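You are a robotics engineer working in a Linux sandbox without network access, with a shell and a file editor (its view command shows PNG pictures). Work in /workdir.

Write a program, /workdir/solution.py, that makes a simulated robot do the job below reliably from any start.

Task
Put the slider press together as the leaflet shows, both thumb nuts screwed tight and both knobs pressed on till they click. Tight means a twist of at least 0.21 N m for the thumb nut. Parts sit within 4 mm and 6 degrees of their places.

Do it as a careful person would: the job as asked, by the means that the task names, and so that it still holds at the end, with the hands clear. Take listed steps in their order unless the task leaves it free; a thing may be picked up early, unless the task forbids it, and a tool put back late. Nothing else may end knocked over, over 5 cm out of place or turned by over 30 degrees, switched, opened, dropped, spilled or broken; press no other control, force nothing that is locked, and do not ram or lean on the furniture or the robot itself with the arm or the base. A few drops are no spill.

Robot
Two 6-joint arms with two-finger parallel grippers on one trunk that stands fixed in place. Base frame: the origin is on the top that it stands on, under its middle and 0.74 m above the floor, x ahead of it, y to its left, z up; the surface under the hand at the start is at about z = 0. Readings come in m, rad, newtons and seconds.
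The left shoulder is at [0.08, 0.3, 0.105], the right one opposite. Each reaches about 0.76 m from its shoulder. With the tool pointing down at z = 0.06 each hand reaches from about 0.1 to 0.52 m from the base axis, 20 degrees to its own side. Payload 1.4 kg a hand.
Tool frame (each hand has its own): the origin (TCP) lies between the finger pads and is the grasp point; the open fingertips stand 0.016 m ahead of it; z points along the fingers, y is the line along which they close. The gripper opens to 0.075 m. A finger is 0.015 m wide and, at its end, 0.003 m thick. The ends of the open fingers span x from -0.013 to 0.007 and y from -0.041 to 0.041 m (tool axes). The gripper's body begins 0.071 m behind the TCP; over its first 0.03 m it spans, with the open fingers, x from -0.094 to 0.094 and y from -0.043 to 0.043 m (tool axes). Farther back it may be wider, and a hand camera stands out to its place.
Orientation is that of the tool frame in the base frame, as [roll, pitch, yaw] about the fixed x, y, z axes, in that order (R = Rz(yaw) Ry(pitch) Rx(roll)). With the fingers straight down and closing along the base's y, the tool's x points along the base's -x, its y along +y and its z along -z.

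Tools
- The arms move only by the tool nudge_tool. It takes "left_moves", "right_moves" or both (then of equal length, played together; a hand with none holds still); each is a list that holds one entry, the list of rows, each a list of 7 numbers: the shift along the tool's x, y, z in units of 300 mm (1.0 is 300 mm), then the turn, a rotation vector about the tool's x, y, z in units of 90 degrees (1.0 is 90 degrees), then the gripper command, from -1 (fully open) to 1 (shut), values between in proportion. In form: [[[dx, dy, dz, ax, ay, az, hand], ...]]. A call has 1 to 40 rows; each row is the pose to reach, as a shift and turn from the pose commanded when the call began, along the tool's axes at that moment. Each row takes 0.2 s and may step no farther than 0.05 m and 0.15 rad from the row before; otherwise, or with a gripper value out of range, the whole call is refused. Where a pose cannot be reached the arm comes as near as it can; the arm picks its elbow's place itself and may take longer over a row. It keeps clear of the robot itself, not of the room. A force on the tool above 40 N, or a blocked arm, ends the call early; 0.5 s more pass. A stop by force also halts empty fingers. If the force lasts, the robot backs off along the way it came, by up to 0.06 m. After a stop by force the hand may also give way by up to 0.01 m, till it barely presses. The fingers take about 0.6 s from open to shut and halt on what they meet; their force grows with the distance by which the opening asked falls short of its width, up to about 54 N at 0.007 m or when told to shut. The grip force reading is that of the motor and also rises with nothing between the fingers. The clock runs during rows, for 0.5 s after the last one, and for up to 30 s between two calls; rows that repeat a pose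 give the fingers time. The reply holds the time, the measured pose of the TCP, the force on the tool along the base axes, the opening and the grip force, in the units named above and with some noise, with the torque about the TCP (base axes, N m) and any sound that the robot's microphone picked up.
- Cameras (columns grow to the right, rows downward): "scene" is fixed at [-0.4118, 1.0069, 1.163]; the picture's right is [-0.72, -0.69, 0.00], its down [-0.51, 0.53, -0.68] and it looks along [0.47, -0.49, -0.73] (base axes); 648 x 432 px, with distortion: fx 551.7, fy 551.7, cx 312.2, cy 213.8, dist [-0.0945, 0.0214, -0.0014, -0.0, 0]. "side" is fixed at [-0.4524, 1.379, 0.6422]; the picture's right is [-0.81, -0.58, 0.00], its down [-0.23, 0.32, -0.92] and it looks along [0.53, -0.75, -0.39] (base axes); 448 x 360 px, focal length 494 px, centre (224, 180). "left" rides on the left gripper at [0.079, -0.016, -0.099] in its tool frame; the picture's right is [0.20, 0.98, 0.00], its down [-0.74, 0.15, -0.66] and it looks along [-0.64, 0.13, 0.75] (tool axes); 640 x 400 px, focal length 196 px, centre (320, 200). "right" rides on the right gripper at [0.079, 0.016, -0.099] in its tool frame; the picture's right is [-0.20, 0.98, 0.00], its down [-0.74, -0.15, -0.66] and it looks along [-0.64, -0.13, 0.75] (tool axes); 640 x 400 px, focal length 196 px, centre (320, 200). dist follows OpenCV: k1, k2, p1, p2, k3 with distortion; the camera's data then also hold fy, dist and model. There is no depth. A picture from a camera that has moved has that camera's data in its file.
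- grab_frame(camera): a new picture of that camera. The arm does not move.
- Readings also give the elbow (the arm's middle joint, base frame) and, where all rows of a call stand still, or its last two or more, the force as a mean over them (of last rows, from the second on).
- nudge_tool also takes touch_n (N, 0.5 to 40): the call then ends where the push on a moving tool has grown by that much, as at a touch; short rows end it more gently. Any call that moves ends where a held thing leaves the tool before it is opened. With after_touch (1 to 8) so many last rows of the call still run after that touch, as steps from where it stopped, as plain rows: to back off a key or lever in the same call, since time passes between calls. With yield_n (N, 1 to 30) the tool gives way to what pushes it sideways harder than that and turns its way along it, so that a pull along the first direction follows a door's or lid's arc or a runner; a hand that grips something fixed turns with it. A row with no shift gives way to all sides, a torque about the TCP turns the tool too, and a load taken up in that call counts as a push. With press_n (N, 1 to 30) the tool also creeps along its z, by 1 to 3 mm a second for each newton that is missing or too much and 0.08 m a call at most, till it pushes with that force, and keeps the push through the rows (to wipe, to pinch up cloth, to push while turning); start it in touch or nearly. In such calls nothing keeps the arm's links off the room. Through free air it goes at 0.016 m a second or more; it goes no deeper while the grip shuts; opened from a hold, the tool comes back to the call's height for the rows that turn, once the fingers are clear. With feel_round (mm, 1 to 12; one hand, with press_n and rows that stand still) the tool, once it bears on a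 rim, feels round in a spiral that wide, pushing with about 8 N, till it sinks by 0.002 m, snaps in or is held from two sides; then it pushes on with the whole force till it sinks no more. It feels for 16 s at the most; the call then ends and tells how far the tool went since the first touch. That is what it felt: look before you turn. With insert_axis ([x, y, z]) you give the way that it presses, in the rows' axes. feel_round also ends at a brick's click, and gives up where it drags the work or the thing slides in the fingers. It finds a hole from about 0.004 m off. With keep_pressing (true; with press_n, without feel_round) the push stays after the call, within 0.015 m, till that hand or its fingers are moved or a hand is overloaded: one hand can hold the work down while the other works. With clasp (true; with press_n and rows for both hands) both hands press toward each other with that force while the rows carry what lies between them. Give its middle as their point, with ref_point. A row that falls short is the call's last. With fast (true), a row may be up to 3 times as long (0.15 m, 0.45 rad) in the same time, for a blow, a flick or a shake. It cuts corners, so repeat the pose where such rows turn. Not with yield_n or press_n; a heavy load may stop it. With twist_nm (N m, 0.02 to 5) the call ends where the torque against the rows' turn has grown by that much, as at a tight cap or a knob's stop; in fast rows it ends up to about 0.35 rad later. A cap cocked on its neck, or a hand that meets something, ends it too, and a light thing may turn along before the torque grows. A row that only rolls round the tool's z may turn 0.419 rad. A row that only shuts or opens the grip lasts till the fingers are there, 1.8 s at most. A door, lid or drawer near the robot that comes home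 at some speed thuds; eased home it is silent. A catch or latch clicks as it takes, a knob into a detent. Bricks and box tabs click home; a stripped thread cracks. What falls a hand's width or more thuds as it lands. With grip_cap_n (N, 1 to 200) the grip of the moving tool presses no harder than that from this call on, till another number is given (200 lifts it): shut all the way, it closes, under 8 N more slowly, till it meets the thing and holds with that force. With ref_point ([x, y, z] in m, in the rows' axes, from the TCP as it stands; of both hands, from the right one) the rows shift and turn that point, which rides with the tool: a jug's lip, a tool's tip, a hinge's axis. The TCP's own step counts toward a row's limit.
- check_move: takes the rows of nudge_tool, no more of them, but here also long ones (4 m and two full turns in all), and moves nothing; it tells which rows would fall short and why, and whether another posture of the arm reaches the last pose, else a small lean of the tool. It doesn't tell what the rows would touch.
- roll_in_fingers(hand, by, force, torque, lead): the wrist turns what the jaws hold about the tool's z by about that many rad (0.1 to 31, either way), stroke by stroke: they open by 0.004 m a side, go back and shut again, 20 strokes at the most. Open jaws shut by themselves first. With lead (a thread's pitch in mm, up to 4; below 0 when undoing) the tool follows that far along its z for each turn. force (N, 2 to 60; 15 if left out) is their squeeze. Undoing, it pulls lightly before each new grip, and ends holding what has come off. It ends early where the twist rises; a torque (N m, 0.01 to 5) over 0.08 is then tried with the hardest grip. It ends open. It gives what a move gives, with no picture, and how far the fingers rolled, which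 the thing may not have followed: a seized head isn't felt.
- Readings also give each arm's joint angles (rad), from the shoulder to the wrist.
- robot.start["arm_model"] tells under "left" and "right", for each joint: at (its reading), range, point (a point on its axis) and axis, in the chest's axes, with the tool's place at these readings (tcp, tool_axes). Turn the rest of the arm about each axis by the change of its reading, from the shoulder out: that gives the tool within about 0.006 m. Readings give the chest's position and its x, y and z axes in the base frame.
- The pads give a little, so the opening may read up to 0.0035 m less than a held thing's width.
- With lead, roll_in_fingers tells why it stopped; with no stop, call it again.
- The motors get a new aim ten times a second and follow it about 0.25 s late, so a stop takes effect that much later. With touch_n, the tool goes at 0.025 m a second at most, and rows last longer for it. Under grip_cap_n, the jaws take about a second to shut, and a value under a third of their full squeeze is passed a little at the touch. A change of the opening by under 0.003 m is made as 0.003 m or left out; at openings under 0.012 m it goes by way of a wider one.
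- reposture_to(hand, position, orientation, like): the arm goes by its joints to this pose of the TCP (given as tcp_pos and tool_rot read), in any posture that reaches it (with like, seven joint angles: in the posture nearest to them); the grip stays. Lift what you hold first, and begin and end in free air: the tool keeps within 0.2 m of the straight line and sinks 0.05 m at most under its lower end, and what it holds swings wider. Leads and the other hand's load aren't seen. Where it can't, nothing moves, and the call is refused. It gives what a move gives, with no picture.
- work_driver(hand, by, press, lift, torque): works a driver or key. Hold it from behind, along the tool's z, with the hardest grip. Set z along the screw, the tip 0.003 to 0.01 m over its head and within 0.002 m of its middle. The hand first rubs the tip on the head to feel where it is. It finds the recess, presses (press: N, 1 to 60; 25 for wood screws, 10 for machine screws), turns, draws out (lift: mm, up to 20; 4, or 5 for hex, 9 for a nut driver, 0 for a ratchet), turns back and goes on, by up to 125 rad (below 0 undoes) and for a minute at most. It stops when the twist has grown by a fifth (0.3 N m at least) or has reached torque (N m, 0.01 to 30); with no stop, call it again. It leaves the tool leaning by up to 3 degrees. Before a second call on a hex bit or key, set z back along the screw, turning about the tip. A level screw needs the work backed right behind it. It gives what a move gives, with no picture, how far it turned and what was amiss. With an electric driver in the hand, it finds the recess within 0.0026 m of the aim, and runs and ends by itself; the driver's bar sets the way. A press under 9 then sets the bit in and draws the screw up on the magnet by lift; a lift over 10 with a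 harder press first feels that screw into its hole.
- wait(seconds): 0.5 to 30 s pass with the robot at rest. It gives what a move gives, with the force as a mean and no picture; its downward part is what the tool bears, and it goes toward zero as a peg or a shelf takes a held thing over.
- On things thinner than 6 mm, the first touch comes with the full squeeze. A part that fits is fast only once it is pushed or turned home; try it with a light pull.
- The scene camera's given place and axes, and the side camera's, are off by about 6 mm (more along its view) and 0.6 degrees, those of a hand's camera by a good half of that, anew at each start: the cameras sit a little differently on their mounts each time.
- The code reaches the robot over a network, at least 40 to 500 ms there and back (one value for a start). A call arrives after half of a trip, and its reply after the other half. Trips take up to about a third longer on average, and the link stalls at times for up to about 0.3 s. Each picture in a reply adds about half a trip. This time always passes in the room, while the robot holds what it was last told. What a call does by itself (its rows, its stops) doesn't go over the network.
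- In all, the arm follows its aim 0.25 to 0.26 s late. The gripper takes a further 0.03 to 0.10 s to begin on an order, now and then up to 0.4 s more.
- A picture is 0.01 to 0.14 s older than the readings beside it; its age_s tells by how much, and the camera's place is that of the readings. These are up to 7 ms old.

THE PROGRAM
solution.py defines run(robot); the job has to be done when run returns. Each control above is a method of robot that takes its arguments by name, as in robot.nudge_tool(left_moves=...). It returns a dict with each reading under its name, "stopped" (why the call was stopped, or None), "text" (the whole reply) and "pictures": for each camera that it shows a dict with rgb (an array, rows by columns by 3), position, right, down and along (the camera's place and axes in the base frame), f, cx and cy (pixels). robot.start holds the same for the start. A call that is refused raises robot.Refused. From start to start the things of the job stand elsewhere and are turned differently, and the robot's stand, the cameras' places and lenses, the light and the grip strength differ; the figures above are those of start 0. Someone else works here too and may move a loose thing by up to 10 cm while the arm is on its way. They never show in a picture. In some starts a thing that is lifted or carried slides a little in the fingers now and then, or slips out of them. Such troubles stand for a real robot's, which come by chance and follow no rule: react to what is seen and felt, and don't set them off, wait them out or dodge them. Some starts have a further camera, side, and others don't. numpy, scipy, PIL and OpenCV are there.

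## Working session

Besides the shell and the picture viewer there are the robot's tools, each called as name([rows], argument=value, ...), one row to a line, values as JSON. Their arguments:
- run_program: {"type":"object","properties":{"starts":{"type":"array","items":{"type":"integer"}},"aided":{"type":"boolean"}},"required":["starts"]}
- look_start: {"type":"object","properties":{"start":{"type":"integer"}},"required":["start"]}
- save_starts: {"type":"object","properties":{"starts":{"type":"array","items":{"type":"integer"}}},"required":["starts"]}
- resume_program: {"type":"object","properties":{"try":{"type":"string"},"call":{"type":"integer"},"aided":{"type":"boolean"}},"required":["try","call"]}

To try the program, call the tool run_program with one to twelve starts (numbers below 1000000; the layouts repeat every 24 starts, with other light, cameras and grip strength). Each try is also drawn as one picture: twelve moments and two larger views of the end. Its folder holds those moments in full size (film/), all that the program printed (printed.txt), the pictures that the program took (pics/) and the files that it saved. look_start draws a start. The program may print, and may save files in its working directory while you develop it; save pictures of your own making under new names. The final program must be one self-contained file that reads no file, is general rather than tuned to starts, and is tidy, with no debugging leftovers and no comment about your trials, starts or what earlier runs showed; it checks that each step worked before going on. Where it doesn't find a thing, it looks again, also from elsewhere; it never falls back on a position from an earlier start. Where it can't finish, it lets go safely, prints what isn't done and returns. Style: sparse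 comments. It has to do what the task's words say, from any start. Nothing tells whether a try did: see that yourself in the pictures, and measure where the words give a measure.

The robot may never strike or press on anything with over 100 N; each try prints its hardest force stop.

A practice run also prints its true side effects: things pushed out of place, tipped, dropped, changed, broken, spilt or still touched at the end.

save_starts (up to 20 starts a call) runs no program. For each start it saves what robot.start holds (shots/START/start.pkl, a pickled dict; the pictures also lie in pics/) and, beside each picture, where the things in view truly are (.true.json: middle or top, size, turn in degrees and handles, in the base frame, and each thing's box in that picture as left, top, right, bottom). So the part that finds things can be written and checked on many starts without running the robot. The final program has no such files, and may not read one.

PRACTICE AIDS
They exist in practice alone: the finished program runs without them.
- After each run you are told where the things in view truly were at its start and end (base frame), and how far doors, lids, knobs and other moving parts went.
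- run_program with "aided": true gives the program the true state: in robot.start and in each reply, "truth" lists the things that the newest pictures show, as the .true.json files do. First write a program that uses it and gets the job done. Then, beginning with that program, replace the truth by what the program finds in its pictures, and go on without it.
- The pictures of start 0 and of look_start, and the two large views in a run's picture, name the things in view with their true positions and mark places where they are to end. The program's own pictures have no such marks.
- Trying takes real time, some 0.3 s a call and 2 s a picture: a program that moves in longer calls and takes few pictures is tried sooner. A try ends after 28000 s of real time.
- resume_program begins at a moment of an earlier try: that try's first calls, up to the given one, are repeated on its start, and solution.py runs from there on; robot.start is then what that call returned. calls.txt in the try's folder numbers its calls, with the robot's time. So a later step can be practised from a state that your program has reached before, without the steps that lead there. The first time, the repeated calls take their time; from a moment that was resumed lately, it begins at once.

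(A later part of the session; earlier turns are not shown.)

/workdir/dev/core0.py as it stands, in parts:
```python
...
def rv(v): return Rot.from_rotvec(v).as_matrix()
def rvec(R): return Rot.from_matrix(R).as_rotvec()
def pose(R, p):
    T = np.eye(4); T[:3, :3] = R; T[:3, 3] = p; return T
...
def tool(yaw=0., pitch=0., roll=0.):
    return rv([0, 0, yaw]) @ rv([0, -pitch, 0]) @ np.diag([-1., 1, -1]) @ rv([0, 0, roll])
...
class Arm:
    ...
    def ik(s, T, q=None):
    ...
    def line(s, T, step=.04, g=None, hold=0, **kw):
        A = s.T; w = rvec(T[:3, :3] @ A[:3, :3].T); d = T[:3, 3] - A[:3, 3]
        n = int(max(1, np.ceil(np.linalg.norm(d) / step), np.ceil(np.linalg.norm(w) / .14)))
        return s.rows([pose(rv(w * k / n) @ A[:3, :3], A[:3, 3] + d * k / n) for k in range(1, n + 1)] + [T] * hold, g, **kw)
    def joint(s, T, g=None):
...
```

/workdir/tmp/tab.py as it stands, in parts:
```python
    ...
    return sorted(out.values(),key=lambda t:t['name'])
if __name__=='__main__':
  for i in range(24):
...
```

```bash
cd /workdir/runs/004_start2; ls . pics film; cut -c1-400 printed.txt | head -30; head -8 calls.txt | cut -c1-300; python3 -c "
from PIL import Image
import glob
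fs=sorted(glob.glob('pics/*left.png'))
print(fs)
fs=fs[-10:]
M=Image.new('RGB',(640*3,400*3))
for i,f in enumerate(fs[1:]):
    M.paste(Image.open(f).rotate(180),((i%3)*640,(i//3)*400))
M.save('/workdir/tmp/a.png')"
```

```text
.:
calls.txt
film
film.png
log.pkl
pics
printed.txt
solution.py

film:
00_0s.png
01_0s.png
02_5s.png
03_5s.png
04_11s.png
05_11s.png
06_17s.png
07_17s.png
08_23s.png
09_23s.png
10_24s.png
11_24s.png

pics:
000_left.json
000_left.png
000_right.json
000_right.png
000_scene.json
000_scene.png
000_side.json
000_side.png
004_left.json
004_left.png
008_left.json
008_left.png
011_left.json
011_left.png
015_left.json
015_left.png
018_left.json
018_left.png
021_left.json
021_left.png
025_left.json
025_left.png
028_left.json
028_left.png
031_left.json
031_left.png
035_left.json
035_left.png
[{'name': 'press bridge', 'centre': [0.493, 0.615, 0.014], 'size': [0.248, 0.036, 0.012], 'yaw': -90.0, 'tilt': 0, 'foot_top_z': [0.008, 0.02]}, {'name': 'forming disc', 'centre': [0.228, 0.226, 0.006], 'size': [0.051, 0.051, 0.012], 'yaw': -65.0, 'tilt': 0, 'foot_top_z': [0.0, 0.012]}, {'name': 'forming ring', 'centre': [0.174, 0.373, 0.021], 'size': [0.06, 0.06, 0.042], 'yaw': 81.0, 'tilt': 0, '
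time: 1.2
left_tcp_pos: [0.2259, 0.6122, 0.1947]
left_tool_rot: [3.138, 0.3, -3.141]
left_ft_force: [-2.5, -4.1, -4.7]
left_torque: [0.07, -0.01, -0.02]
left_grip_width: 0.0749
left_grip_force: 0.0
left_joint angles: [-1.1, 0.314, 0.0, 1.159, 1.527, 1.306, -1.08]
left_elbow: [0.1058, 0.3902, 0.3561]
left hand out of reach, approached as far as the arm can: row 3 (row 3: joint 4 at its end (1 is at the shoulder); short by 0.021 m and 0.07 rad)
right_tcp_pos: [0.3989, -0.2967, 0.1186]
right_tool_rot: [3.136, -0.028, -3.141]
right_ft_force: [0.0, 0.6, 0.2]
right_torque: [-0.02, -0.01, -0.01]
right_grip_width: 0.0749
right_grip_force: 0.1
right_joint angles: [0.007, 0.463, 0.0, 1.283, 1.422, 1.566, 0.005]
right_elbow: [0.198, -0.299, 0.341]
left joints allow a turn about the tool's z of: [0.873, -0.175]
chest position: [0.0, -0.0002, 0.1049]
chest axes: [[1.0, 0.0, 0.0], [0.0, 1.0, 0.0], [0.0, 0.0, 1.0]]
dict_keys(['stopped', 'text', 'time', 'left_tcp_pos', 'left_tool_rot', 'left_ft_force', 'left_torque', 'left_grip_width', 'left_grip_force', 'left_joint angles', 'left_elbow', 'left hand out of reach, approached as far as the arm can', 'right_tcp_pos', 'right_tool_rot', 'right_ft_force', 'right_torque', 'right_grip_width', 'right_grip_force', 'right_joint angles', 'right_elbow', "left joints allow
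(array([0.7, 1.6, 7.2]), array([ 0.38, -0.17,  0.23])) [] None
    (array([-2.2, -1.4, -2.3]), array([-0.46,  0.11, -0.01])) [-0.609 -0.07   1.358  1.255  1.189 -0.487] [-0.1 -0.1 -0.2]
(array([-0.6, -1.6,  0.9]), array([ 0.17, -0.4 , -0.2 ])) [] None
    (array([ 2.2, -0.7,  1. ]), array([-0.08, -0.34, -0.09])) [0.002 0.047 1.335 1.154 1.571 0.002] [0.2 0.  0. ]
unreach left [0.56 0.42 0.25] 0.0035077007727413434
(array([-5.7, -0.6, -7.8]), array([-0.16,  1.49,  0.19])) [] None
    (array([ -2.1,   0.4, -14.9]), array([-0.26,  2.  ,  0.18])) [-0.274  0.819  0.269  1.408  1.403 -0.211] [-0.2  0.2 -0.1]
1 1.2 s nudge_tool
2 2.9 s nudge_tool
3 3.7 s nudge_tool
4 3.8 s grab_frame
5 5.2 s nudge_tool
6 6.3 s nudge_tool
7 6.4 s grab_frame
8 8.0 s nudge_tool
['pics/000_left.png', 'pics/004_left.png', 'pics/008_left.png', 'pics/011_left.png', 'pics/015_left.png', 'pics/018_left.png', 'pics/021_left.png', 'pics/025_left.png', 'pics/028_left.png', 'pics/031_left.png', 'pics/035_left.png']
```

View /workdir/tmp/a.png

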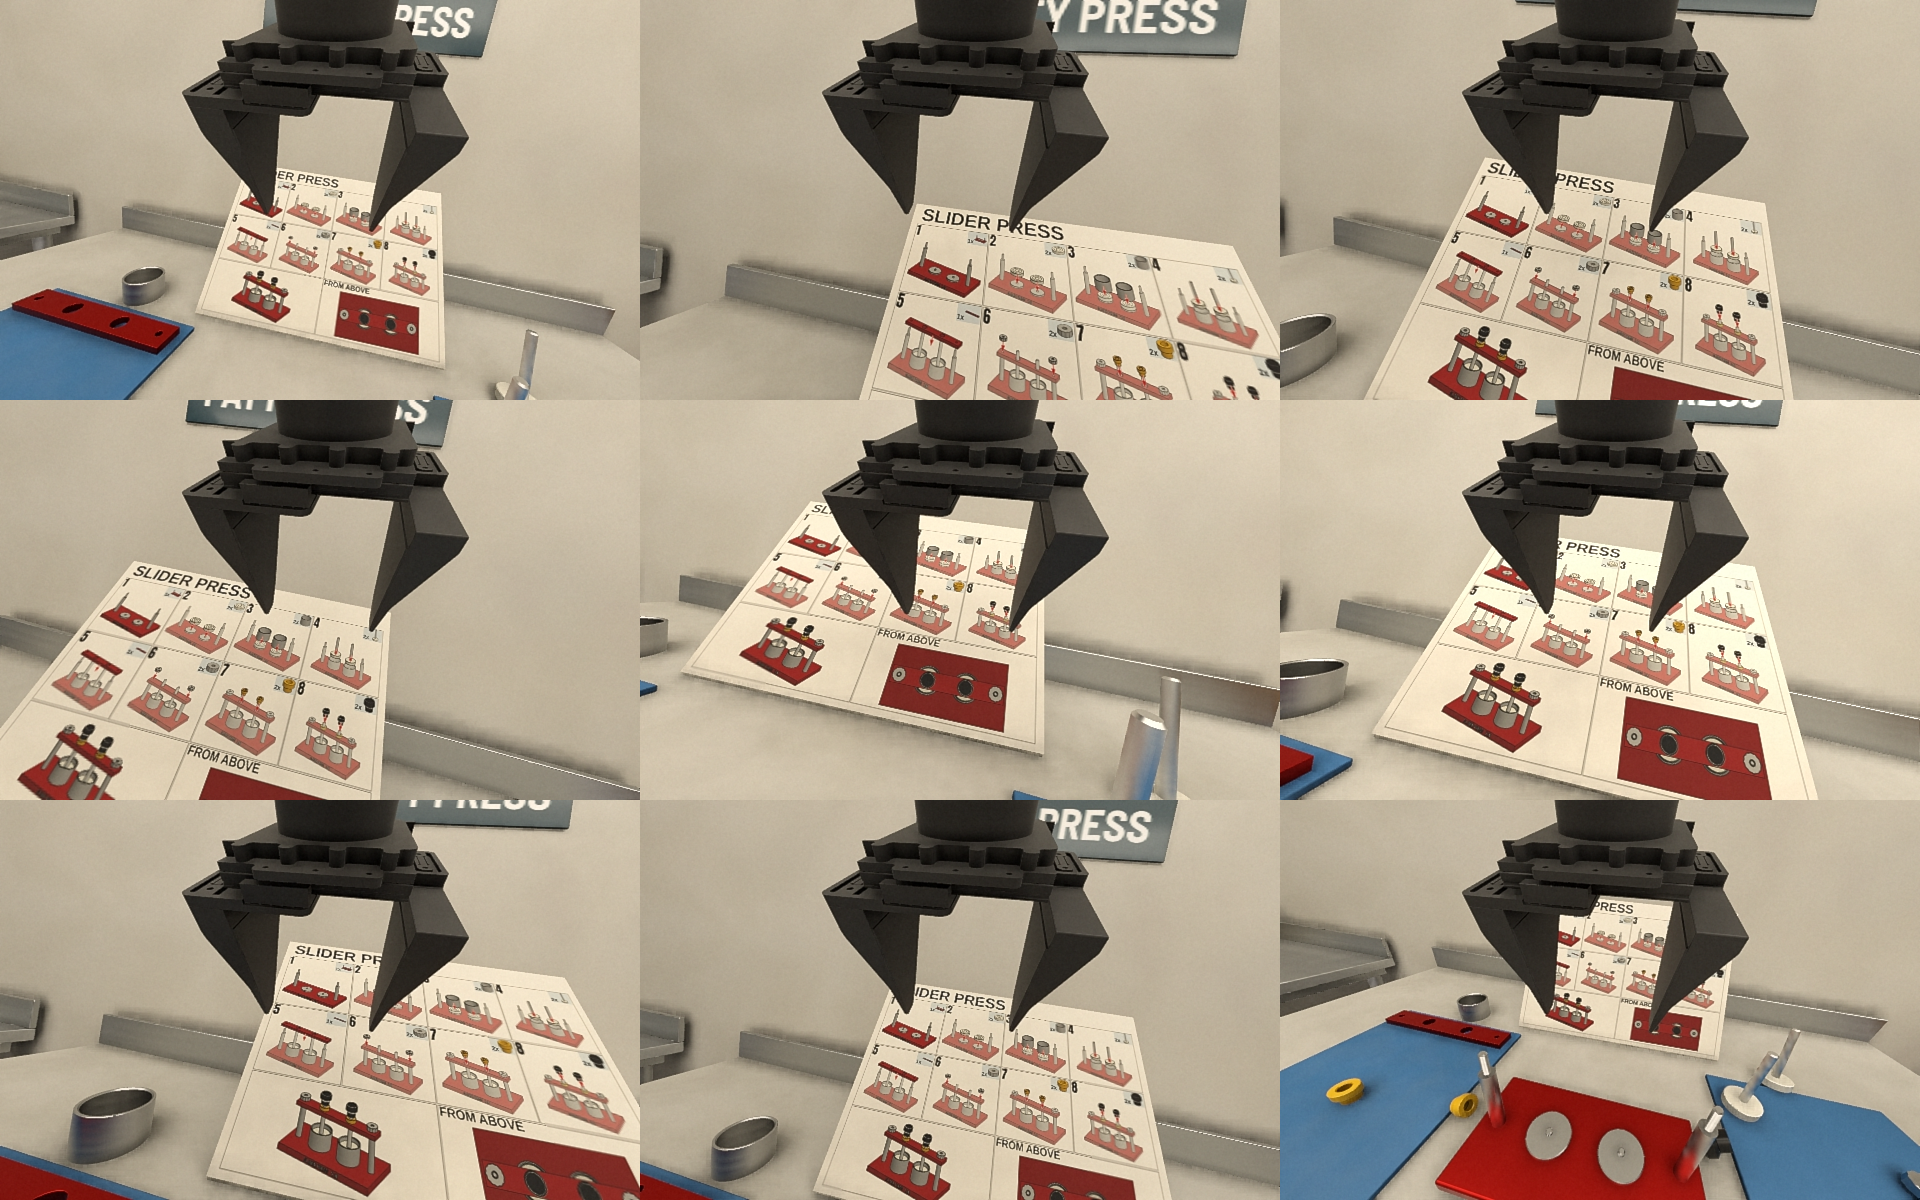

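```bash
cd /workdir/runs/004_start2; python3 -c "
from PIL import Image
a=Image.open('pics/011_left.png').rotate(180).crop((260,200,640,400)).resize((1520,800),Image.LANCZOS)
b=Image.open('pics/028_left.png').rotate(180).crop((220,170,640,400)).resize((1520,832),Image.LANCZOS)
M=Image.new('RGB',(1520,1632));M.paste(a,(0,0));M.paste(b,(0,800));M.save('/workdir/tmp/a.png')"
```

```text
(no output)
```

View /workdir/tmp/a.png

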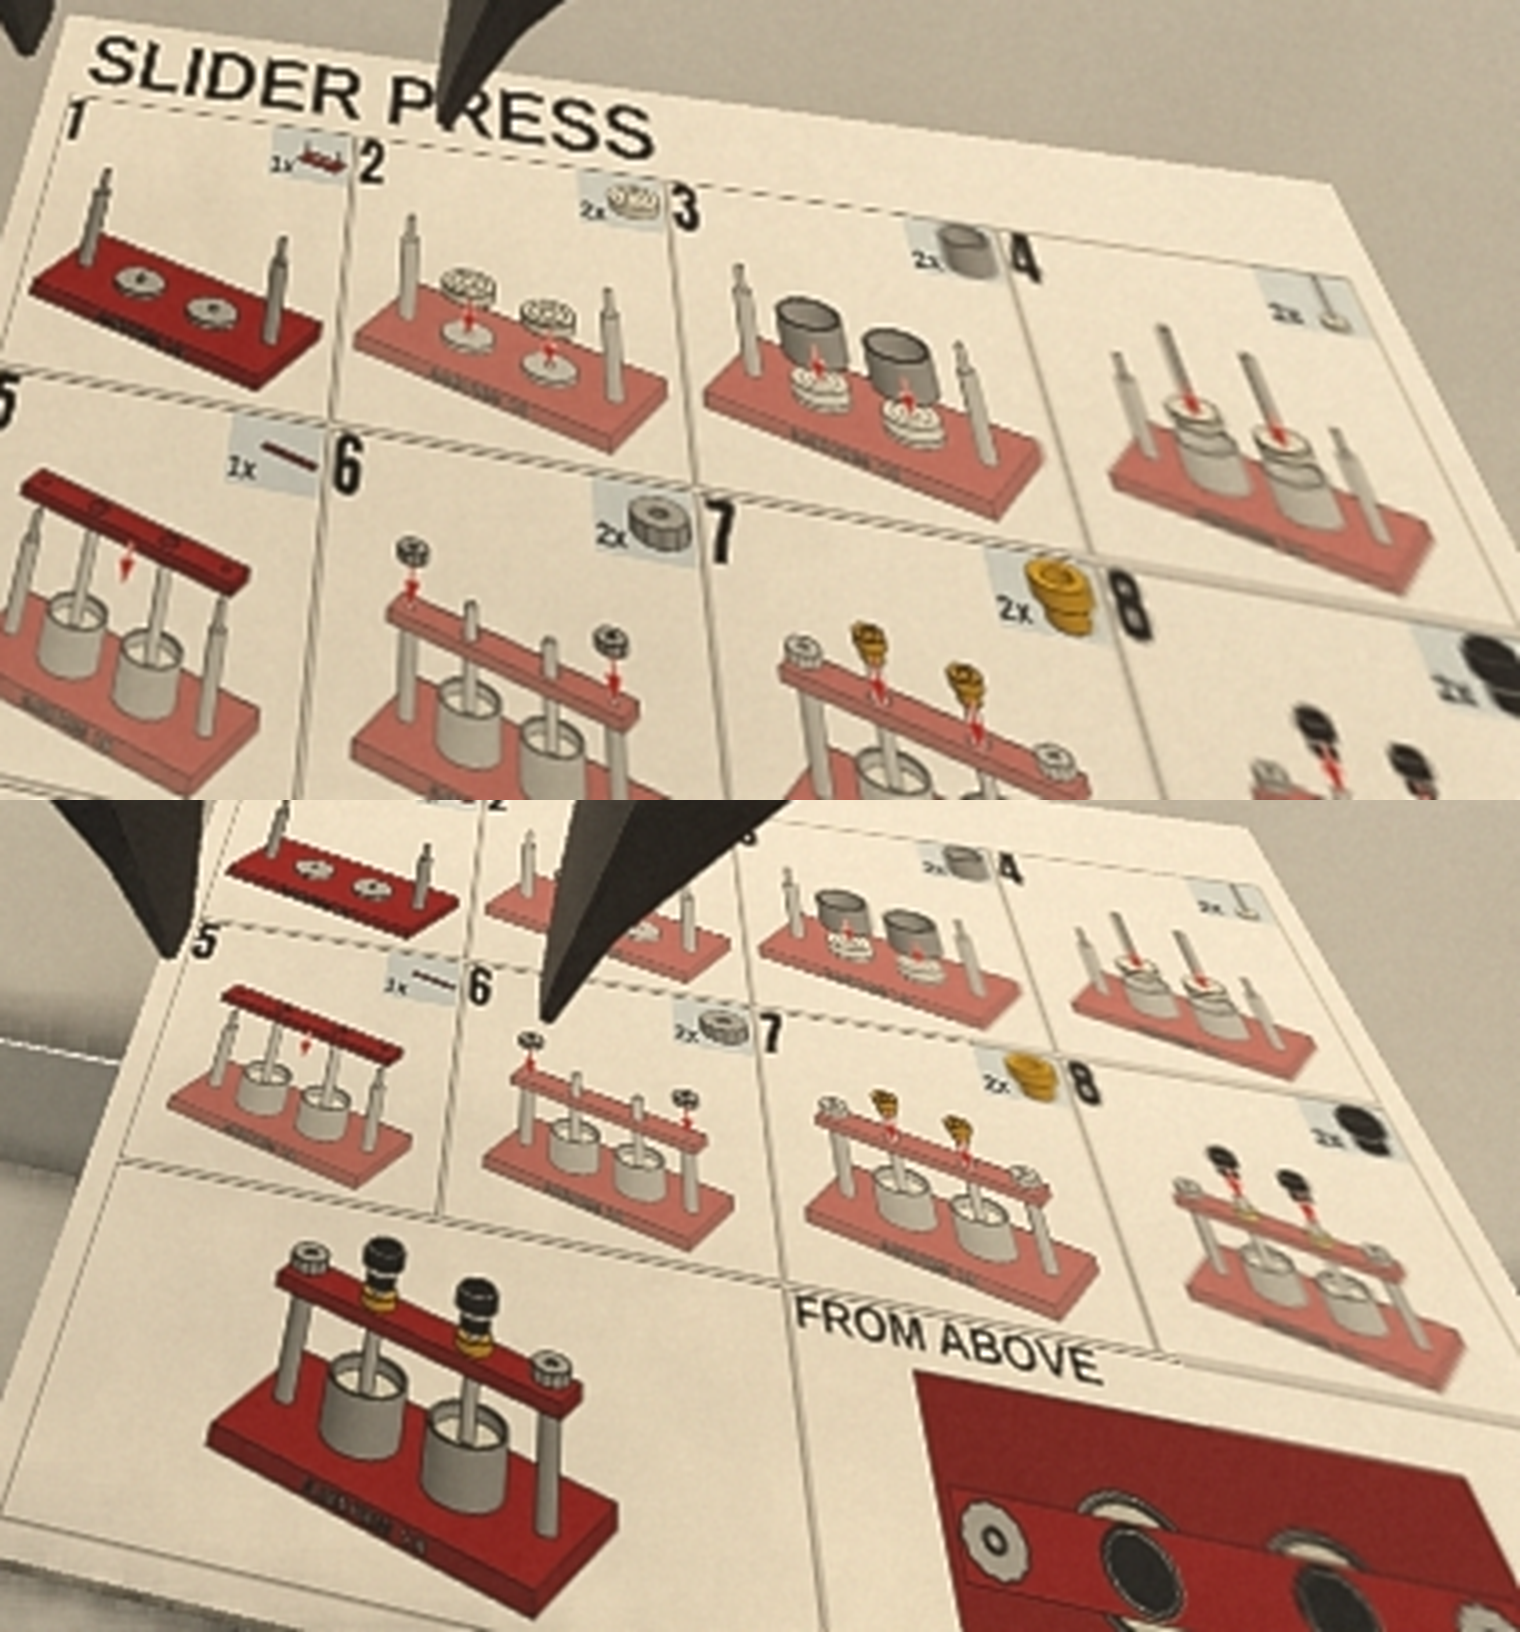

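```bash
cd /workdir/dev; pip list 2>/dev/null | head -40; which gcc g++ cc; free -g; cat > e2.py <<'E'
def run(robot):
    L = Arm(robot, 'left'); R = Arm(robot, 'right')
    tr = robot.start['truth']
    B = np.array([t for t in tr if t['name'] == 'press base'][0]['centre']); B[2] = 0
    log = []
    rng = np.random.default_rng(1)
    def shot(A, T):
        r = A.joint(T)
        if r['stopped']: print(r['stopped'])
        p = robot.grab_frame(camera=A.hand)
        log.append(dict(hand=A.hand, T=A.T, q=A.q, pic=p['pictures'][A.hand], truth=p['truth'], r={k: v for k, v in r.items() if k not in ('pictures', 'truth')}))
    for A, sy in ((L, 1), (R, -1)):
        A.line(pose(tool(0, 0.), A.T[:3, 3] + [0, 0, .05]))
    home = lambda sy: pose(tool(sy * .7, .5), [.25, sy * .46, .24])
    L.joint(home(1)); R.joint(home(-1))
    for A, sy in ((L, 1), (R, -1)):
        n = 0
        while n < 28:
            p = B + [rng.uniform(-.2, .1), rng.uniform(-.25, .25), rng.uniform(.17, .3)]
            az = np.arctan2(p[1] - sy * .3, p[0] - .06)
            T = pose(tool(az, rng.uniform(-.2, .8), rng.uniform(-1.7, 1.7)) @ rv([rng.uniform(-.3, .3), 0, 0]), p)
            q, e = A.ik(T, np.array([-sy * az, .2, 1.3, 1.2, 1.57, 0]))
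            if e > 1e-4 or (q < A.lim[:, 0] + .06).any() or (q > A.lim[:, 1] - .06).any() or np.hypot(p[0] - .06, p[1] - sy * .3) < .22: continue
            C = T @ [.079, -.016 * sy, -.099, 1]
            if C[0] > .5 or C[2] < .2: continue
            al = T[:3, :3] @ [-.64, .13 * sy, .75]; dn = T[:3, :3] @ [-.74, .15 * sy, -.66]
            d = B + [0, 0, .02] - C[:3]; v = d @ dn / (d @ al); u = d @ np.cross(dn, al) / (d @ al)
            if d @ al < 0 or not (-.6 < v < -.1 and abs(u) < .8): continue
            shot(A, T); n += 1
        A.joint(home(sy))
    pickle.dump(dict(start=robot.start, log=log), open('log.pkl', 'wb'))
E
cat core0.py e2.py > ../solution.py
```

```text
               total        used        free      shared  buff/cache   available
Mem:               3           0           3           0           0           3
Swap:              0           0           0
which: no gcc in (/usr/local/sbin:/usr/local/bin:/usr/sbin:/usr/bin:/sbin:/bin)
which: no g++ in (/usr/local/sbin:/usr/local/bin:/usr/sbin:/usr/bin:/sbin:/bin)
which: no cc in (/usr/local/sbin:/usr/local/bin:/usr/sbin:/usr/bin:/sbin:/bin)
```

run_program(starts=[12,17], aided=true)

```text
start 12: the program ran to its end; ended at 203 s after 118 calls; force stops 0; side effects: none; picture: runs/005_start12/film.png
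truly, at the start (base frame, m): press bridge middle [0.445, 0.519, 0.013], turned -115.0 degrees; forming disc middle [0.278, 0.373, 0.014], turned 132.0 degrees; forming ring middle [0.438, 0.233, 0.029], turned -120.0 degrees; plunger middle [0.26, -0.171, 0.061], turned -68.0 degrees; guide bush middle [0.187, 0.184, 0.011], turned 30.0 degrees; forming disc middle [0.497, 0.086, 0.006], turned 136.0 degrees; forming ring middle [0.183, 0.101, 0.021], turned -51.0 degrees; plunger middle [0.388, -0.199, 0.061], turned 37.0 degrees; guide bush middle [0.669, 0.367, 0.011], turned 131.0 degrees; thumb nut middle [0.303, -0.257, 0.016], turned -125.0 degrees; press knob middle [0.136, -0.166, 0.017], turned 120.0 degrees; thumb nut middle [0.611, -0.311, 0.008], turned -163.0 degrees; press knob middle [0.516, -0.242, 0.025], turned -127.0 degrees; blue board middle [0.398, -0.252, 0.004], turned -88.0 degrees; blue board middle [0.388, 0.365, 0.004], turned -90.0 degrees; press base middle [0.358, 0.05, 0.065], turned -90.0 degrees
truly, at the end (base frame, m): press bridge middle [0.445, 0.519, 0.013], turned -115.0 degrees; forming disc middle [0.278, 0.373, 0.014], turned 132.0 degrees; forming ring middle [0.438, 0.233, 0.029], turned -120.0 degrees; plunger middle [0.26, -0.171, 0.061], turned -68.0 degrees; guide bush middle [0.187, 0.184, 0.011], turned 30.0 degrees; forming disc middle [0.497, 0.086, 0.006], turned 136.0 degrees; forming ring middle [0.183, 0.101, 0.021], turned -51.0 degrees; plunger middle [0.388, -0.199, 0.061], turned 37.0 degrees; guide bush middle [0.669, 0.367, 0.011], turned 131.0 degrees; thumb nut middle [0.303, -0.257, 0.016], turned -125.0 degrees; press knob middle [0.136, -0.166, 0.017], turned 120.0 degrees; thumb nut middle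 [0.611, -0.311, 0.008], turned -163.0 degrees; press knob middle [0.516, -0.242, 0.025], turned -127.0 degrees; blue board middle [0.388, 0.365, 0.004], turned -90.0 degrees; blue board middle [0.398, -0.252, 0.004], turned -88.0 degrees

start 17: the program ran to its end; ended at 156 s after 118 calls; force stops 0; side effects: none; picture: runs/005_start17/film.png
truly, at the start (base frame, m): press bridge middle [0.524, 0.286, 0.012], turned 10.0 degrees; forming disc middle [0.446, 0.398, 0.014], turned -11.0 degrees; forming ring middle [0.21, 0.278, 0.029], turned 77.0 degrees; plunger middle [0.343, -0.269, 0.061], turned 163.0 degrees; guide bush middle [0.284, 0.397, 0.019], turned -134.0 degrees; forming disc middle [0.458, 0.162, 0.013], turned -159.0 degrees; forming ring middle [0.181, 0.495, 0.021], turned -63.0 degrees; plunger middle [0.211, -0.421, 0.061], turned -21.0 degrees; guide bush middle [0.196, 0.042, 0.011], turned 168.0 degrees; thumb nut middle [0.362, -0.172, 0.012], turned 45.0 degrees; press knob middle [0.156, -0.036, 0.017], turned 42.0 degrees; thumb nut middle [0.427, -0.32, 0.016], turned -175.0 degrees; press knob middle [0.354, -0.562, 0.016], turned -137.0 degrees; blue board middle [0.343, 0.297, 0.004], turned -87.0 degrees; blue board middle [0.308, -0.33, 0.004], turned -76.0 degrees; press base middle [0.308, 0.0, 0.065], turned -90.0 degrees
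truly, at the end (base frame, m): press bridge middle [0.524, 0.286, 0.012], turned 10.0 degrees; forming disc middle [0.446, 0.398, 0.014], turned -11.0 degrees; forming ring middle [0.21, 0.278, 0.029], turned 77.0 degrees; plunger middle [0.343, -0.269, 0.061], turned 163.0 degrees; guide bush middle [0.284, 0.397, 0.019], turned -134.0 degrees; forming disc middle [0.458, 0.162, 0.013], turned -159.0 degrees; forming ring middle [0.181, 0.495, 0.021], turned -63.0 degrees; plunger middle [0.211, -0.421, 0.061], turned -21.0 degrees; guide bush middle [0.196, 0.042, 0.011], turned 168.0 degrees; thumb nut middle [0.362, -0.172, 0.012], turned 45.0 degrees; press knob middle [0.156, -0.036, 0.017], turned 42.0 degrees; thumb nut middle [0.427, -0.32, 0.016], turned -175.0 degrees; press knob middle [0.354, -0.562, 0.016], turned -137.0 degrees; blue board middle [0.308, -0.33, 0.004], turned -76.0 degrees; blue board middle [0.343, 0.297, 0.004], turned -87.0 degrees
```

```bash
cd /workdir; cat > dev/mont.py <<'E'
import sys, cv2, numpy as np
def mont(ims, cols, out='/workdir/tmp/a.png', scale=1.):
    ims=[cv2.resize(i,None,fx=scale,fy=scale,interpolation=cv2.INTER_AREA if scale<1 else cv2.INTER_CUBIC) if scale!=1 else i for i in ims]
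    h=max(i.shape[0] for i in ims); w=max(i.shape[1] for i in ims)
    M=np.zeros((h*((len(ims)+cols-1)//cols),w*cols,3),np.uint8)
    for k,i in enumerate(ims): M[k//cols*h:k//cols*h+i.shape[0],k%cols*w:k%cols*w+i.shape[1]]=i
    cv2.imwrite(out,M[...,::-1])
if __name__=='__main__':
    ims=[]
    for f in sys.argv[3:]:
        i=np.ascontiguousarray(cv2.imread(f)[...,::-1]); cv2.putText(i,f.split('/')[-1][:-4],(4,16),0,.55,(255,0,255),2); ims.append(i)
    mont(ims,int(sys.argv[1]),scale=float(sys.argv[2]))
E
python3 dev/mont.py 3 1 $(ls runs/005_start12/pics/*left.png | sed -n 2,7p) $(ls runs/005_start17/pics/*right.png | sed -n 2,4p)
```

```text
(no output)
```

View /workdir/tmp/a.png

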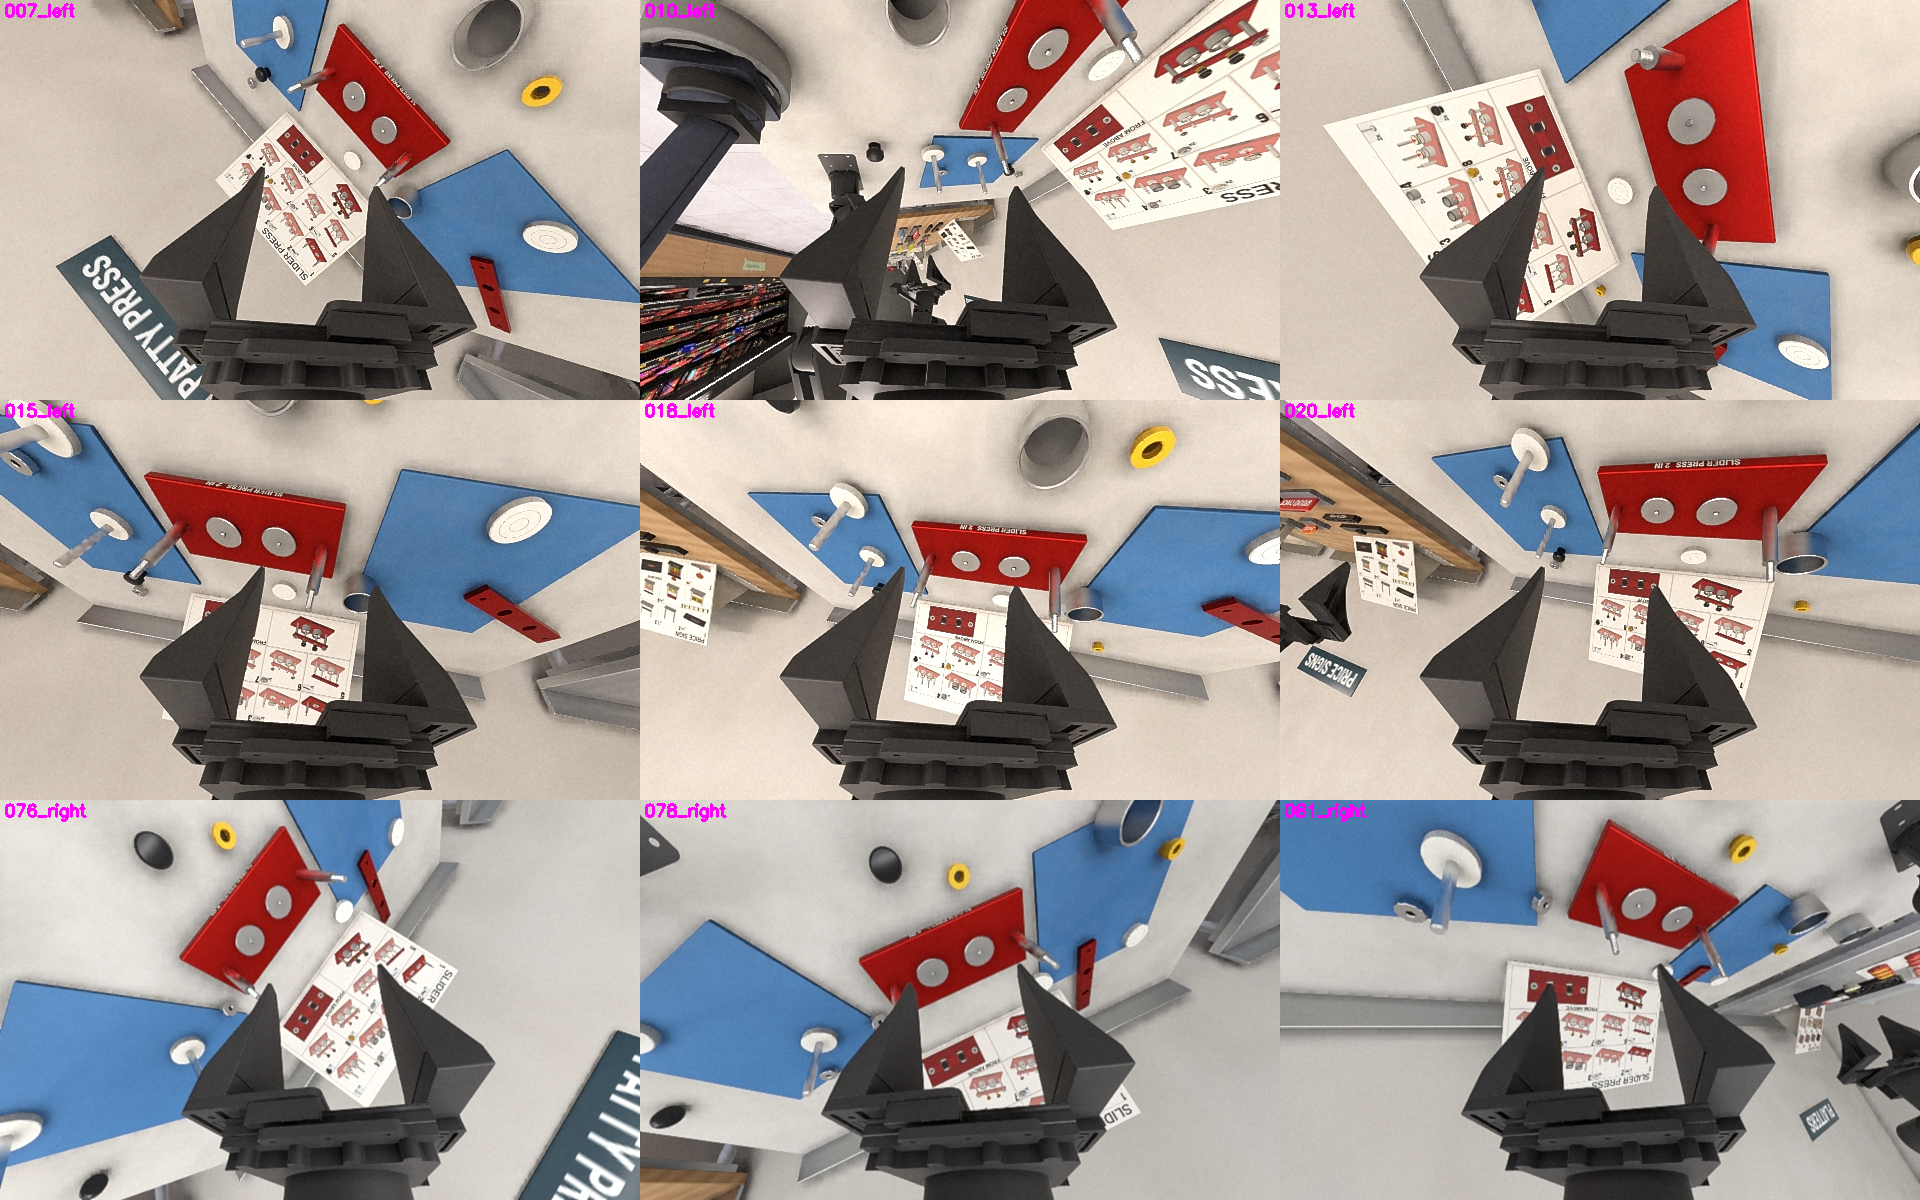

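```bash
cd /workdir/dev; cat > v0.py <<'E'
from core0 import *
from scipy.optimize import least_squares
def campose(p):
    U,_,V=np.linalg.svd(np.array([p['right'],p['down'],p['along']]).T); return pose(U@V,p['position'])
F=196.4
def proj(C,X):
    Y=(X-C[:3,3])@C[:3,:3]; z=np.maximum(Y[...,2],1e-3)
    return np.stack([F*Y[...,0]/z+319.5,F*Y[...,1]/z+199.5],-1)
def perturb(C,x): return pose(rv(x[3:6])@C[:3,:3],C[:3,3]+x[:3])
def samp(img,uv): return cv2.remap(img,uv[...,0].astype(np.float32),uv[...,1].astype(np.float32),cv2.INTER_LINEAR,borderMode=cv2.BORDER_REPLICATE)
def cyl_outline(c,r,z0,z1,eye,n=24):
    # silhouette of vertical cylinder: far half of the top rim, near half of the bottom rim
    d=eye[:2]-c; D=np.linalg.norm(d); a0=np.arctan2(d[1],d[0]); h=np.arccos(min(1,r/D))
    a=np.linspace(0,2*np.pi,n,endpoint=False)+.01
    near=np.cos(a-a0)>np.cos(h)
    X=np.c_[c[0]+r*np.cos(a),c[1]+r*np.sin(a),np.where(near,z0,z1)]
    return X,np.c_[-np.sin(a),np.cos(a),0*a]
def box_outline(c,yaw,hx,hy,z0,z1,eye,step=.01):
    R=rv([0,0,yaw]); c=np.r_[c,0]; e=R.T@(eye-c)
    P=np.array([[hx,-hy],[hx,hy],[-hx,hy],[-hx,-hy]]); X=[];Tn=[]
    for i in range(4):
        a,b=P[i],P[(i+1)%4]; L=np.linalg.norm(b-a); t=(b-a)/L; nr=np.array([t[1],-t[0]])
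        z=z0 if (e[:2]-a)@nr>0 else z1
        s=np.linspace(.05,.95,int(round(L/step)))[:,None]
        X.append(np.c_[a+(b-a)*s,np.full(len(s),z)]); Tn.append(np.tile(np.r_[t,0],(len(s),1)))
    return np.vstack(X)@R.T+c,np.vstack(Tn)@R.T
def redness(im):
    im=im.astype(np.float32); r,g,b=im[...,0],im[...,1],im[...,2]
    return np.clip(((r-np.maximum(g,b))/(r+20)-.2)/.25,0,1)
def blueness(im):
    im=im.astype(np.float32); r,g,b=im[...,0],im[...,1],im[...,2]
    return np.clip(((b-r)/(b+20)-.2)/.2,0,1)
def search(img,feat,free,uv,n,half):
    s=np.arange(-half-3,half+3.01,.5); G=uv[:,None]+n[:,None]*s[None,:,None]
    P=samp(img,G); f=samp(feat,G); ok=samp(free,G)
    g=np.linalg.norm(P[:,7:-5]-P[:,5:-7],axis=2)
    step=np.minimum(f[:,:-12],f[:,2:-10])-np.maximum(f[:,12:],f[:,10:-2])
    s=s[6:-6]
    sc=g*(step>.5)*(np.minimum(ok[:,:-12],ok[:,12:])>.99)*np.exp(-.5*(s/half)**2)
    k=np.clip(sc.argmax(1),1,len(s)-2); i=np.arange(len(k))
    a,b,c=g[i,k-1],g[i,k],g[i,k+1]
    d=s[k]+.25*np.clip((a-c)/np.minimum(a-2*b+c,-1e-6),-2,2)
    return d,sc[i,k]>8
def gripmask(ims):
    m=np.percentile(np.array([i.max(2) for i in ims]),80,axis=0)<105
    m=cv2.morphologyEx(m.astype(np.uint8),cv2.MORPH_CLOSE,np.ones((5,5)))
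    free=1-cv2.dilate(m,np.ones((5,5))); free[:2]=free[-2:]=0; free[:,:2]=free[:,-2:]=0
    return free.astype(np.float32)
E
cat > ba.py <<'E'
from v0 import *
from mont import mont
import sys
from scipy.sparse import lil_matrix
run=sys.argv[1]
D=pickle.load(open(run+'/log.pkl','rb')); log=D['log']
tr=log[0]['truth']+D['start']['truth']
B=np.array([t for t in tr if t['name']=='press base'][0]['centre'])[:2]
boards={tuple(t['centre'][:2]):np.radians(t['yaw']) for t in tr if t['name']=='blue board'}
g=np.r_[.018,.04,.026,.004,np.ravel([[*k,v] for k,v in boards.items()]),.135,.14,.065,.13]
free={h:gripmask([l['pic']['rgb'] for l in log if l['hand']==h]) for h in('left','right')}
def model(g,eye):
    out=[(*box_outline(B,0,g[-2],g[-1],0,g[0],eye),0)]
    for s in(-1,1):
        X,T=cyl_outline(B+[0,s*g[1]],g[2],g[0],g[0]+g[3],eye); out.append((X,-T,0))
    for k in range(len(boards)):
        b=g[4+3*k:7+3*k]; out.append((*box_outline(b[:2],b[2],g[-4],g[-3],0,.008,eye,.02),1))
    return np.vstack([o[0] for o in out]),np.vstack([o[1] for o in out]),np.concatenate([np.full(len(o[0]),o[2]) for o in out])
def match(l,half):
    C=l['C']; X,T,k=model(g,C[:3,3]); uv=proj(C,X); t=proj(C,X+1e-4*T)-uv; t/=np.linalg.norm(t,axis=1)[:,None]+1e-12
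    n=np.c_[-t[:,1],t[:,0]]
    d=np.zeros(len(X)); ok=np.zeros(len(X),bool)
    for j in(0,1): d[k==j],ok[k==j]=search(l['im'],l['f'][j],free[l['hand']],uv[k==j],n[k==j],half)
    ok&=((X-C[:3,3])@C[:3,2]>.03)
    l['m']=(ok,(uv+d[:,None]*n)[ok],n[ok],C[:3,3].copy())
def res(l,C,g):
    ok,uv,n,eye=l['m']; return ((proj(C,model(g,eye)[0][ok])-uv)*n).sum(1)
for l in log:
    l['C']=l['C0']=campose(l['pic']); l['im']=cv2.GaussianBlur(l['pic']['rgb'].astype(np.float32),(0,0),.7); l['f']=[redness(l['im']),blueness(l['im'])]
    for half in(30,20,12,6,4):
        match(l,half); X=model(g,l['C'][:3,3])[0][l['m'][0]]
        f=lambda x:np.r_[((proj(perturb(l['C'],x),X)-l['m'][1])*l['m'][2]).sum(1),x[:3]*half*5]
        l['C']=perturb(l['C'],least_squares(f,np.zeros(6),loss='cauchy',f_scale=half/4,x_scale=.01).x)
ng=len(g)
for it in range(8):
    H=np.zeros((ng+6*len(log),)*2); b=np.zeros(len(H)); rs=[]
    for i,l in enumerate(log):
        match(l,3); r=res(l,l['C'],g); w=1/(1+(r/.5)**2); rs.append(r)
        Jm=np.array([(res(l,l['C'],g+1e-6*e)-r)/1e-6 for e in np.eye(ng)]+[(res(l,perturb(l['C'],1e-6*e),g)-r)/1e-6 for e in np.eye(6)]).T
        ix=np.r_[0:ng,ng+6*i:ng+6*i+6]; H[np.ix_(ix,ix)]+=Jm.T@(w[:,None]*Jm); b[ix]-=Jm.T@(w*r)
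    H[ng-1,ng-1]+=1e14; H+=np.eye(len(H))*10
    x=np.linalg.solve(H,b); g+=x[:ng]
    for i,l in enumerate(log): l['C']=perturb(l['C'],x[ng+6*i:ng+6*i+6])
print(np.round(g,4),np.median(np.abs(np.concatenate(rs))))
ims=[]
for l,r in zip(log,rs):
    print(l['hand'],(abs(r)<1).sum(),np.round(l['q'],2),np.round(1e3*(l['C'][:3,3]-l['C0'][:3,3]),1),np.round(np.degrees(rvec(l['C'][:3,:3]@l['C0'][:3,:3].T)),2))
pickle.dump([dict(hand=l['hand'],q=l['q'],T=l['T'],C=l['C'],C0=l['C0'],n=(abs(r)<1).sum(),r=l['r']) for l,r in zip(log,rs)],open(run+'/ba.pkl','wb'))
E
python3 ba.py ../runs/005_start12; python3 ba.py ../runs/005_start17 | head -1
```

```text
[ 0.0179  0.0427  0.0244  0.0072  0.3967 -0.2549 -1.5366  0.3871  0.3681
 -1.5693  0.1353  0.1411  0.0638  0.13  ] 0.21477929502045928
left 171 [ 0.55 -0.55  1.8   1.16  1.38  0.97] [-13.2  -2.8  -2.6] [-0.32 -3.   -1.12]
left 131 [ 1.12 -0.44  1.84  1.21  1.68 -0.38] [-11.5  -5.4  -0.9] [-1.04 -1.62 -1.08]
left 119 [0.58 0.08 1.63 0.86 1.5  1.52] [-6.6 -6.6 -2.1] [-0.02 -1.95 -1.14]
left 171 [ 0.46 -0.16  1.76  1.3   1.56  0.38] [-8.3 -0.4 -4.7] [-0.86 -2.18 -1.33]
left 178 [ 1.02 -0.16  1.73  1.21  1.72  0.76] [-11.4  -4.1  -5.1] [-1.07 -1.55 -1.39]
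left 170 [ 1.1  -0.03  1.48  1.19  1.83  0.69] [-11.1  -5.5  -4.4] [-0.82 -1.56 -1.31]
left 127 [ 0.64  0.02  1.63  1.09  1.46 -0.95] [-2.1 -5.6 -6.9] [-1.22 -2.34 -1.53]
left 138 [ 1.2  -0.03  1.52  1.28  1.9   0.16] [-10.9  -6.6  -7. ] [-0.86 -1.49 -1.21]
left 150 [ 0.97 -0.04  1.49  1.24  1.43  0.3 ] [-11.3  -5.6  -7.4] [-1.21 -2.39 -1.54]
left 137 [ 0.33 -0.15  1.67  1.13  1.45 -1.01] [ 2.1  0.3 -6.1] [-0.95 -2.04 -1.59]
left 155 [ 0.66 -0.34  1.69  1.27  1.76 -1.04] [-3.4 -0.9 -3.2] [-1.02 -1.79 -1.35]
left 153 [1.28 0.14 1.37 1.22 1.81 0.54] [-12.1  -7.8  -7.4] [-0.83 -1.45 -1.21]
left 130 [ 0.88 -0.29  1.82  1.1   1.86 -0.55] [-4.7 -1.7 -1.7] [-0.91 -1.42 -1.48]
left 126 [ 0.71 -0.57  2.11  0.89  1.92 -0.49] [-4.8 -1.  -1.2] [-0.49 -1.97 -1.58]
left 129 [ 1.08  0.    1.45  1.37  1.5  -0.35] [-9.4 -6.4 -5.3] [-1.33 -1.73 -1.2 ]
left 128 [ 0.86 -0.55  2.14  0.75  1.81 -1.02] [-5.  -3.7  2.2] [-0.62 -1.75 -1.31]
left 174 [ 0.8  -0.08  1.48  1.23  1.48  0.84] [-11.9  -4.5  -3.6] [-0.88 -2.34 -1.52]
left 179 [ 0.33 -0.18  1.62  1.46  1.68  0.13] [-7.3  1.9 -4.2] [-0.8  -2.02 -1.47]
left 129 [ 1.   -0.23  1.79  1.16  1.74 -0.72] [-6.2 -4.3 -3.6] [-1.16 -1.52 -1.34]
left 141 [1.07 0.12 1.32 1.33 1.41 0.38] [-11.8  -6.8  -8.2] [-1.27 -2.19 -1.21]
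left 161 [ 0.1  -0.19  1.74  1.31  1.45 -0.49] [-3.7  4.2 -5.5] [-0.32 -2.55 -1.53]
left 144 [ 0.47 -0.22  1.68  1.17  1.89 -0.52] [-0.8  2.8 -2.1] [-0.55 -1.48 -1.74]
left 163 [ 0.69 -0.28  1.76  1.13  1.5   1.25] [-11.8  -4.7  -2.4] [-0.59 -2.49 -1.18]
left 131 [ 0.97 -0.08  1.56  1.26  1.46 -0.28] [-8.5 -5.7 -3.9] [-1.18 -1.95 -1.12]
left 120 [ 0.57 -0.66  2.35  0.53  1.33  1.37] [-13.5  -4.5  -1.3] [-0.07 -3.09 -1.18]
left 131 [ 0.37 -0.39  1.82  1.05  1.74 -0.91] [-5.7  1.3 -1.4] [-0.34 -2.5  -1.44]
left 129 [ 0.59  0.18  1.33  1.09  1.71 -1.29] [-3.  -0.7 -3.1] [-0.89 -2.02 -1.17]
left 152 [ 0.81 -0.31  1.94  0.76  1.44  0.5 ] [-9.1 -5.1 -4.7] [-0.62 -2.75 -1.15]
right 158 [ 0.84 -0.03  1.66  0.91  1.45  1.04] [-8.8  1.  -8.6] [-2.89 -2.13  1.99]
right 137 [1.36 0.58 0.86 1.47 1.86 0.23] [-6.5 -2.6 -7.7] [-3.05 -2.62  2.49]
right 129 [ 0.7  -0.44  1.92  0.86  1.74 -1.41] [ 0.4 -4.1  2.5] [-3.12 -1.38  1.61]
right 167 [ 0.73 -0.21  1.65  0.93  1.37  1.25] [-8.3  3.7 -7.5] [-2.98 -2.02  1.49]
right 171 [0.87 0.28 1.23 1.32 1.44 1.04] [-8.   0.9 -6.8] [-2.45 -1.66  2.37]
right 164 [ 0.58 -0.04  1.55  1.16  1.45 -0.08] [-3.4 -5.5 -3.3] [-2.64 -1.36  2.43]
right 145 [ 1.2  -0.55  2.08  1.16  1.72 -1.23] [ 1.1 -4.7  2.4] [-2.42 -2.51  2.25]
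right 153 [ 0.61 -0.09  1.7   1.19  1.57  0.83] [-8.7 -1.8 -5.2] [-2.56 -0.96  2.55]
right 155 [ 0.96 -0.02  1.82  0.73  1.63 -1.54] [ 3.4 -2.8 -0.6] [-2.43 -1.79  1.85]
right 166 [0.88 0.22 1.39 1.25 1.46 0.42] [-6.9 -3.3 -5.9] [-2.47 -1.92  2.69]
right 164 [ 0.41 -0.43  2.04  1.11  1.29  0.6 ] [-8.9 -3.3 -5.9] [-2.37 -1.39  2.43]
right 128 [ 1.09 -0.09  1.65  1.08  1.65 -0.35] [-2.1 -5.9 -1.8] [-2.86 -2.39  2.05]
right 164 [ 0.89  0.12  1.36  1.29  1.49 -0.04] [-4.6 -5.2 -3.2] [-2.61 -2.07  2.57]
right 179 [ 0.4  -0.06  1.54  1.23  1.55 -0.32] [-5.4 -5.9 -1.7] [-2.52 -0.83  2.37]
right 134 [ 0.87 -0.23  1.83  0.78  1.86 -0.95] [ 1.6 -5.1 -2.9] [-3.05 -1.46  1.43]
right 131 [ 0.79  0.33  1.32  0.89  1.64 -1.42] [ 1.7 -0.5 -0.8] [-2.69 -1.34  2.  ]
right 186 [ 0.93 -0.19  1.71  0.92  1.49  0.84] [-8.1 -1.3 -9.8] [-2.98 -2.56  1.65]
right 164 [1.24 0.28 1.26 1.24 1.84 0.29] [-5.8 -3.2 -7.6] [-3.17 -2.51  2.12]
right 167 [1.1  0.4  0.83 1.27 1.42 0.88] [-10.8   2.2 -10.4] [-2.73 -2.94  2.08]
right 152 [ 0.66 -0.36  1.91  0.8   1.44  1.52] [-7.4  4.9 -7.5] [-3.14 -1.72  1.49]
right 175 [1.22 0.17 1.12 1.41 1.72 0.56] [-8.8 -2.1 -8.3] [-2.91 -2.63  2.14]
right 160 [ 0.97 -0.04  1.61  1.33  1.6  -0.51] [-2.1 -4.6 -0.6] [-2.48 -2.02  2.83]
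right 141 [0.83 0.13 1.44 1.04 1.32 0.08] [-4.3 -3.8 -5.2] [-2.61 -2.29  2.18]
right 187 [0.79 0.03 1.3  1.32 1.59 0.43] [-6.8 -3.3 -4.3] [-2.88 -1.49  2.3 ]
right 161 [ 0.94 -0.22  1.91  1.03  1.5   1.4 ] [-10.1   0.3 -10.2] [-2.62 -2.22  2.28]
right 161 [ 0.79 -0.48  1.89  1.3   1.47  1.39] [-12.1   0.1  -8.7] [-2.47 -2.05  2.53]
right 150 [1.18 0.51 0.94 1.28 1.58 0.42] [-6.4 -1.7 -8.9] [-2.8  -2.61  2.21]
right 149 [ 0.84  0.4   1.04  1.23  1.62 -1.4 ] [ 0.6 -0.1 -1.8] [-2.23 -1.55  2.34]
[ 0.0177  0.0427  0.0245  0.0077  0.307  -0.3331 -1.3361  0.3419  0.3002
```

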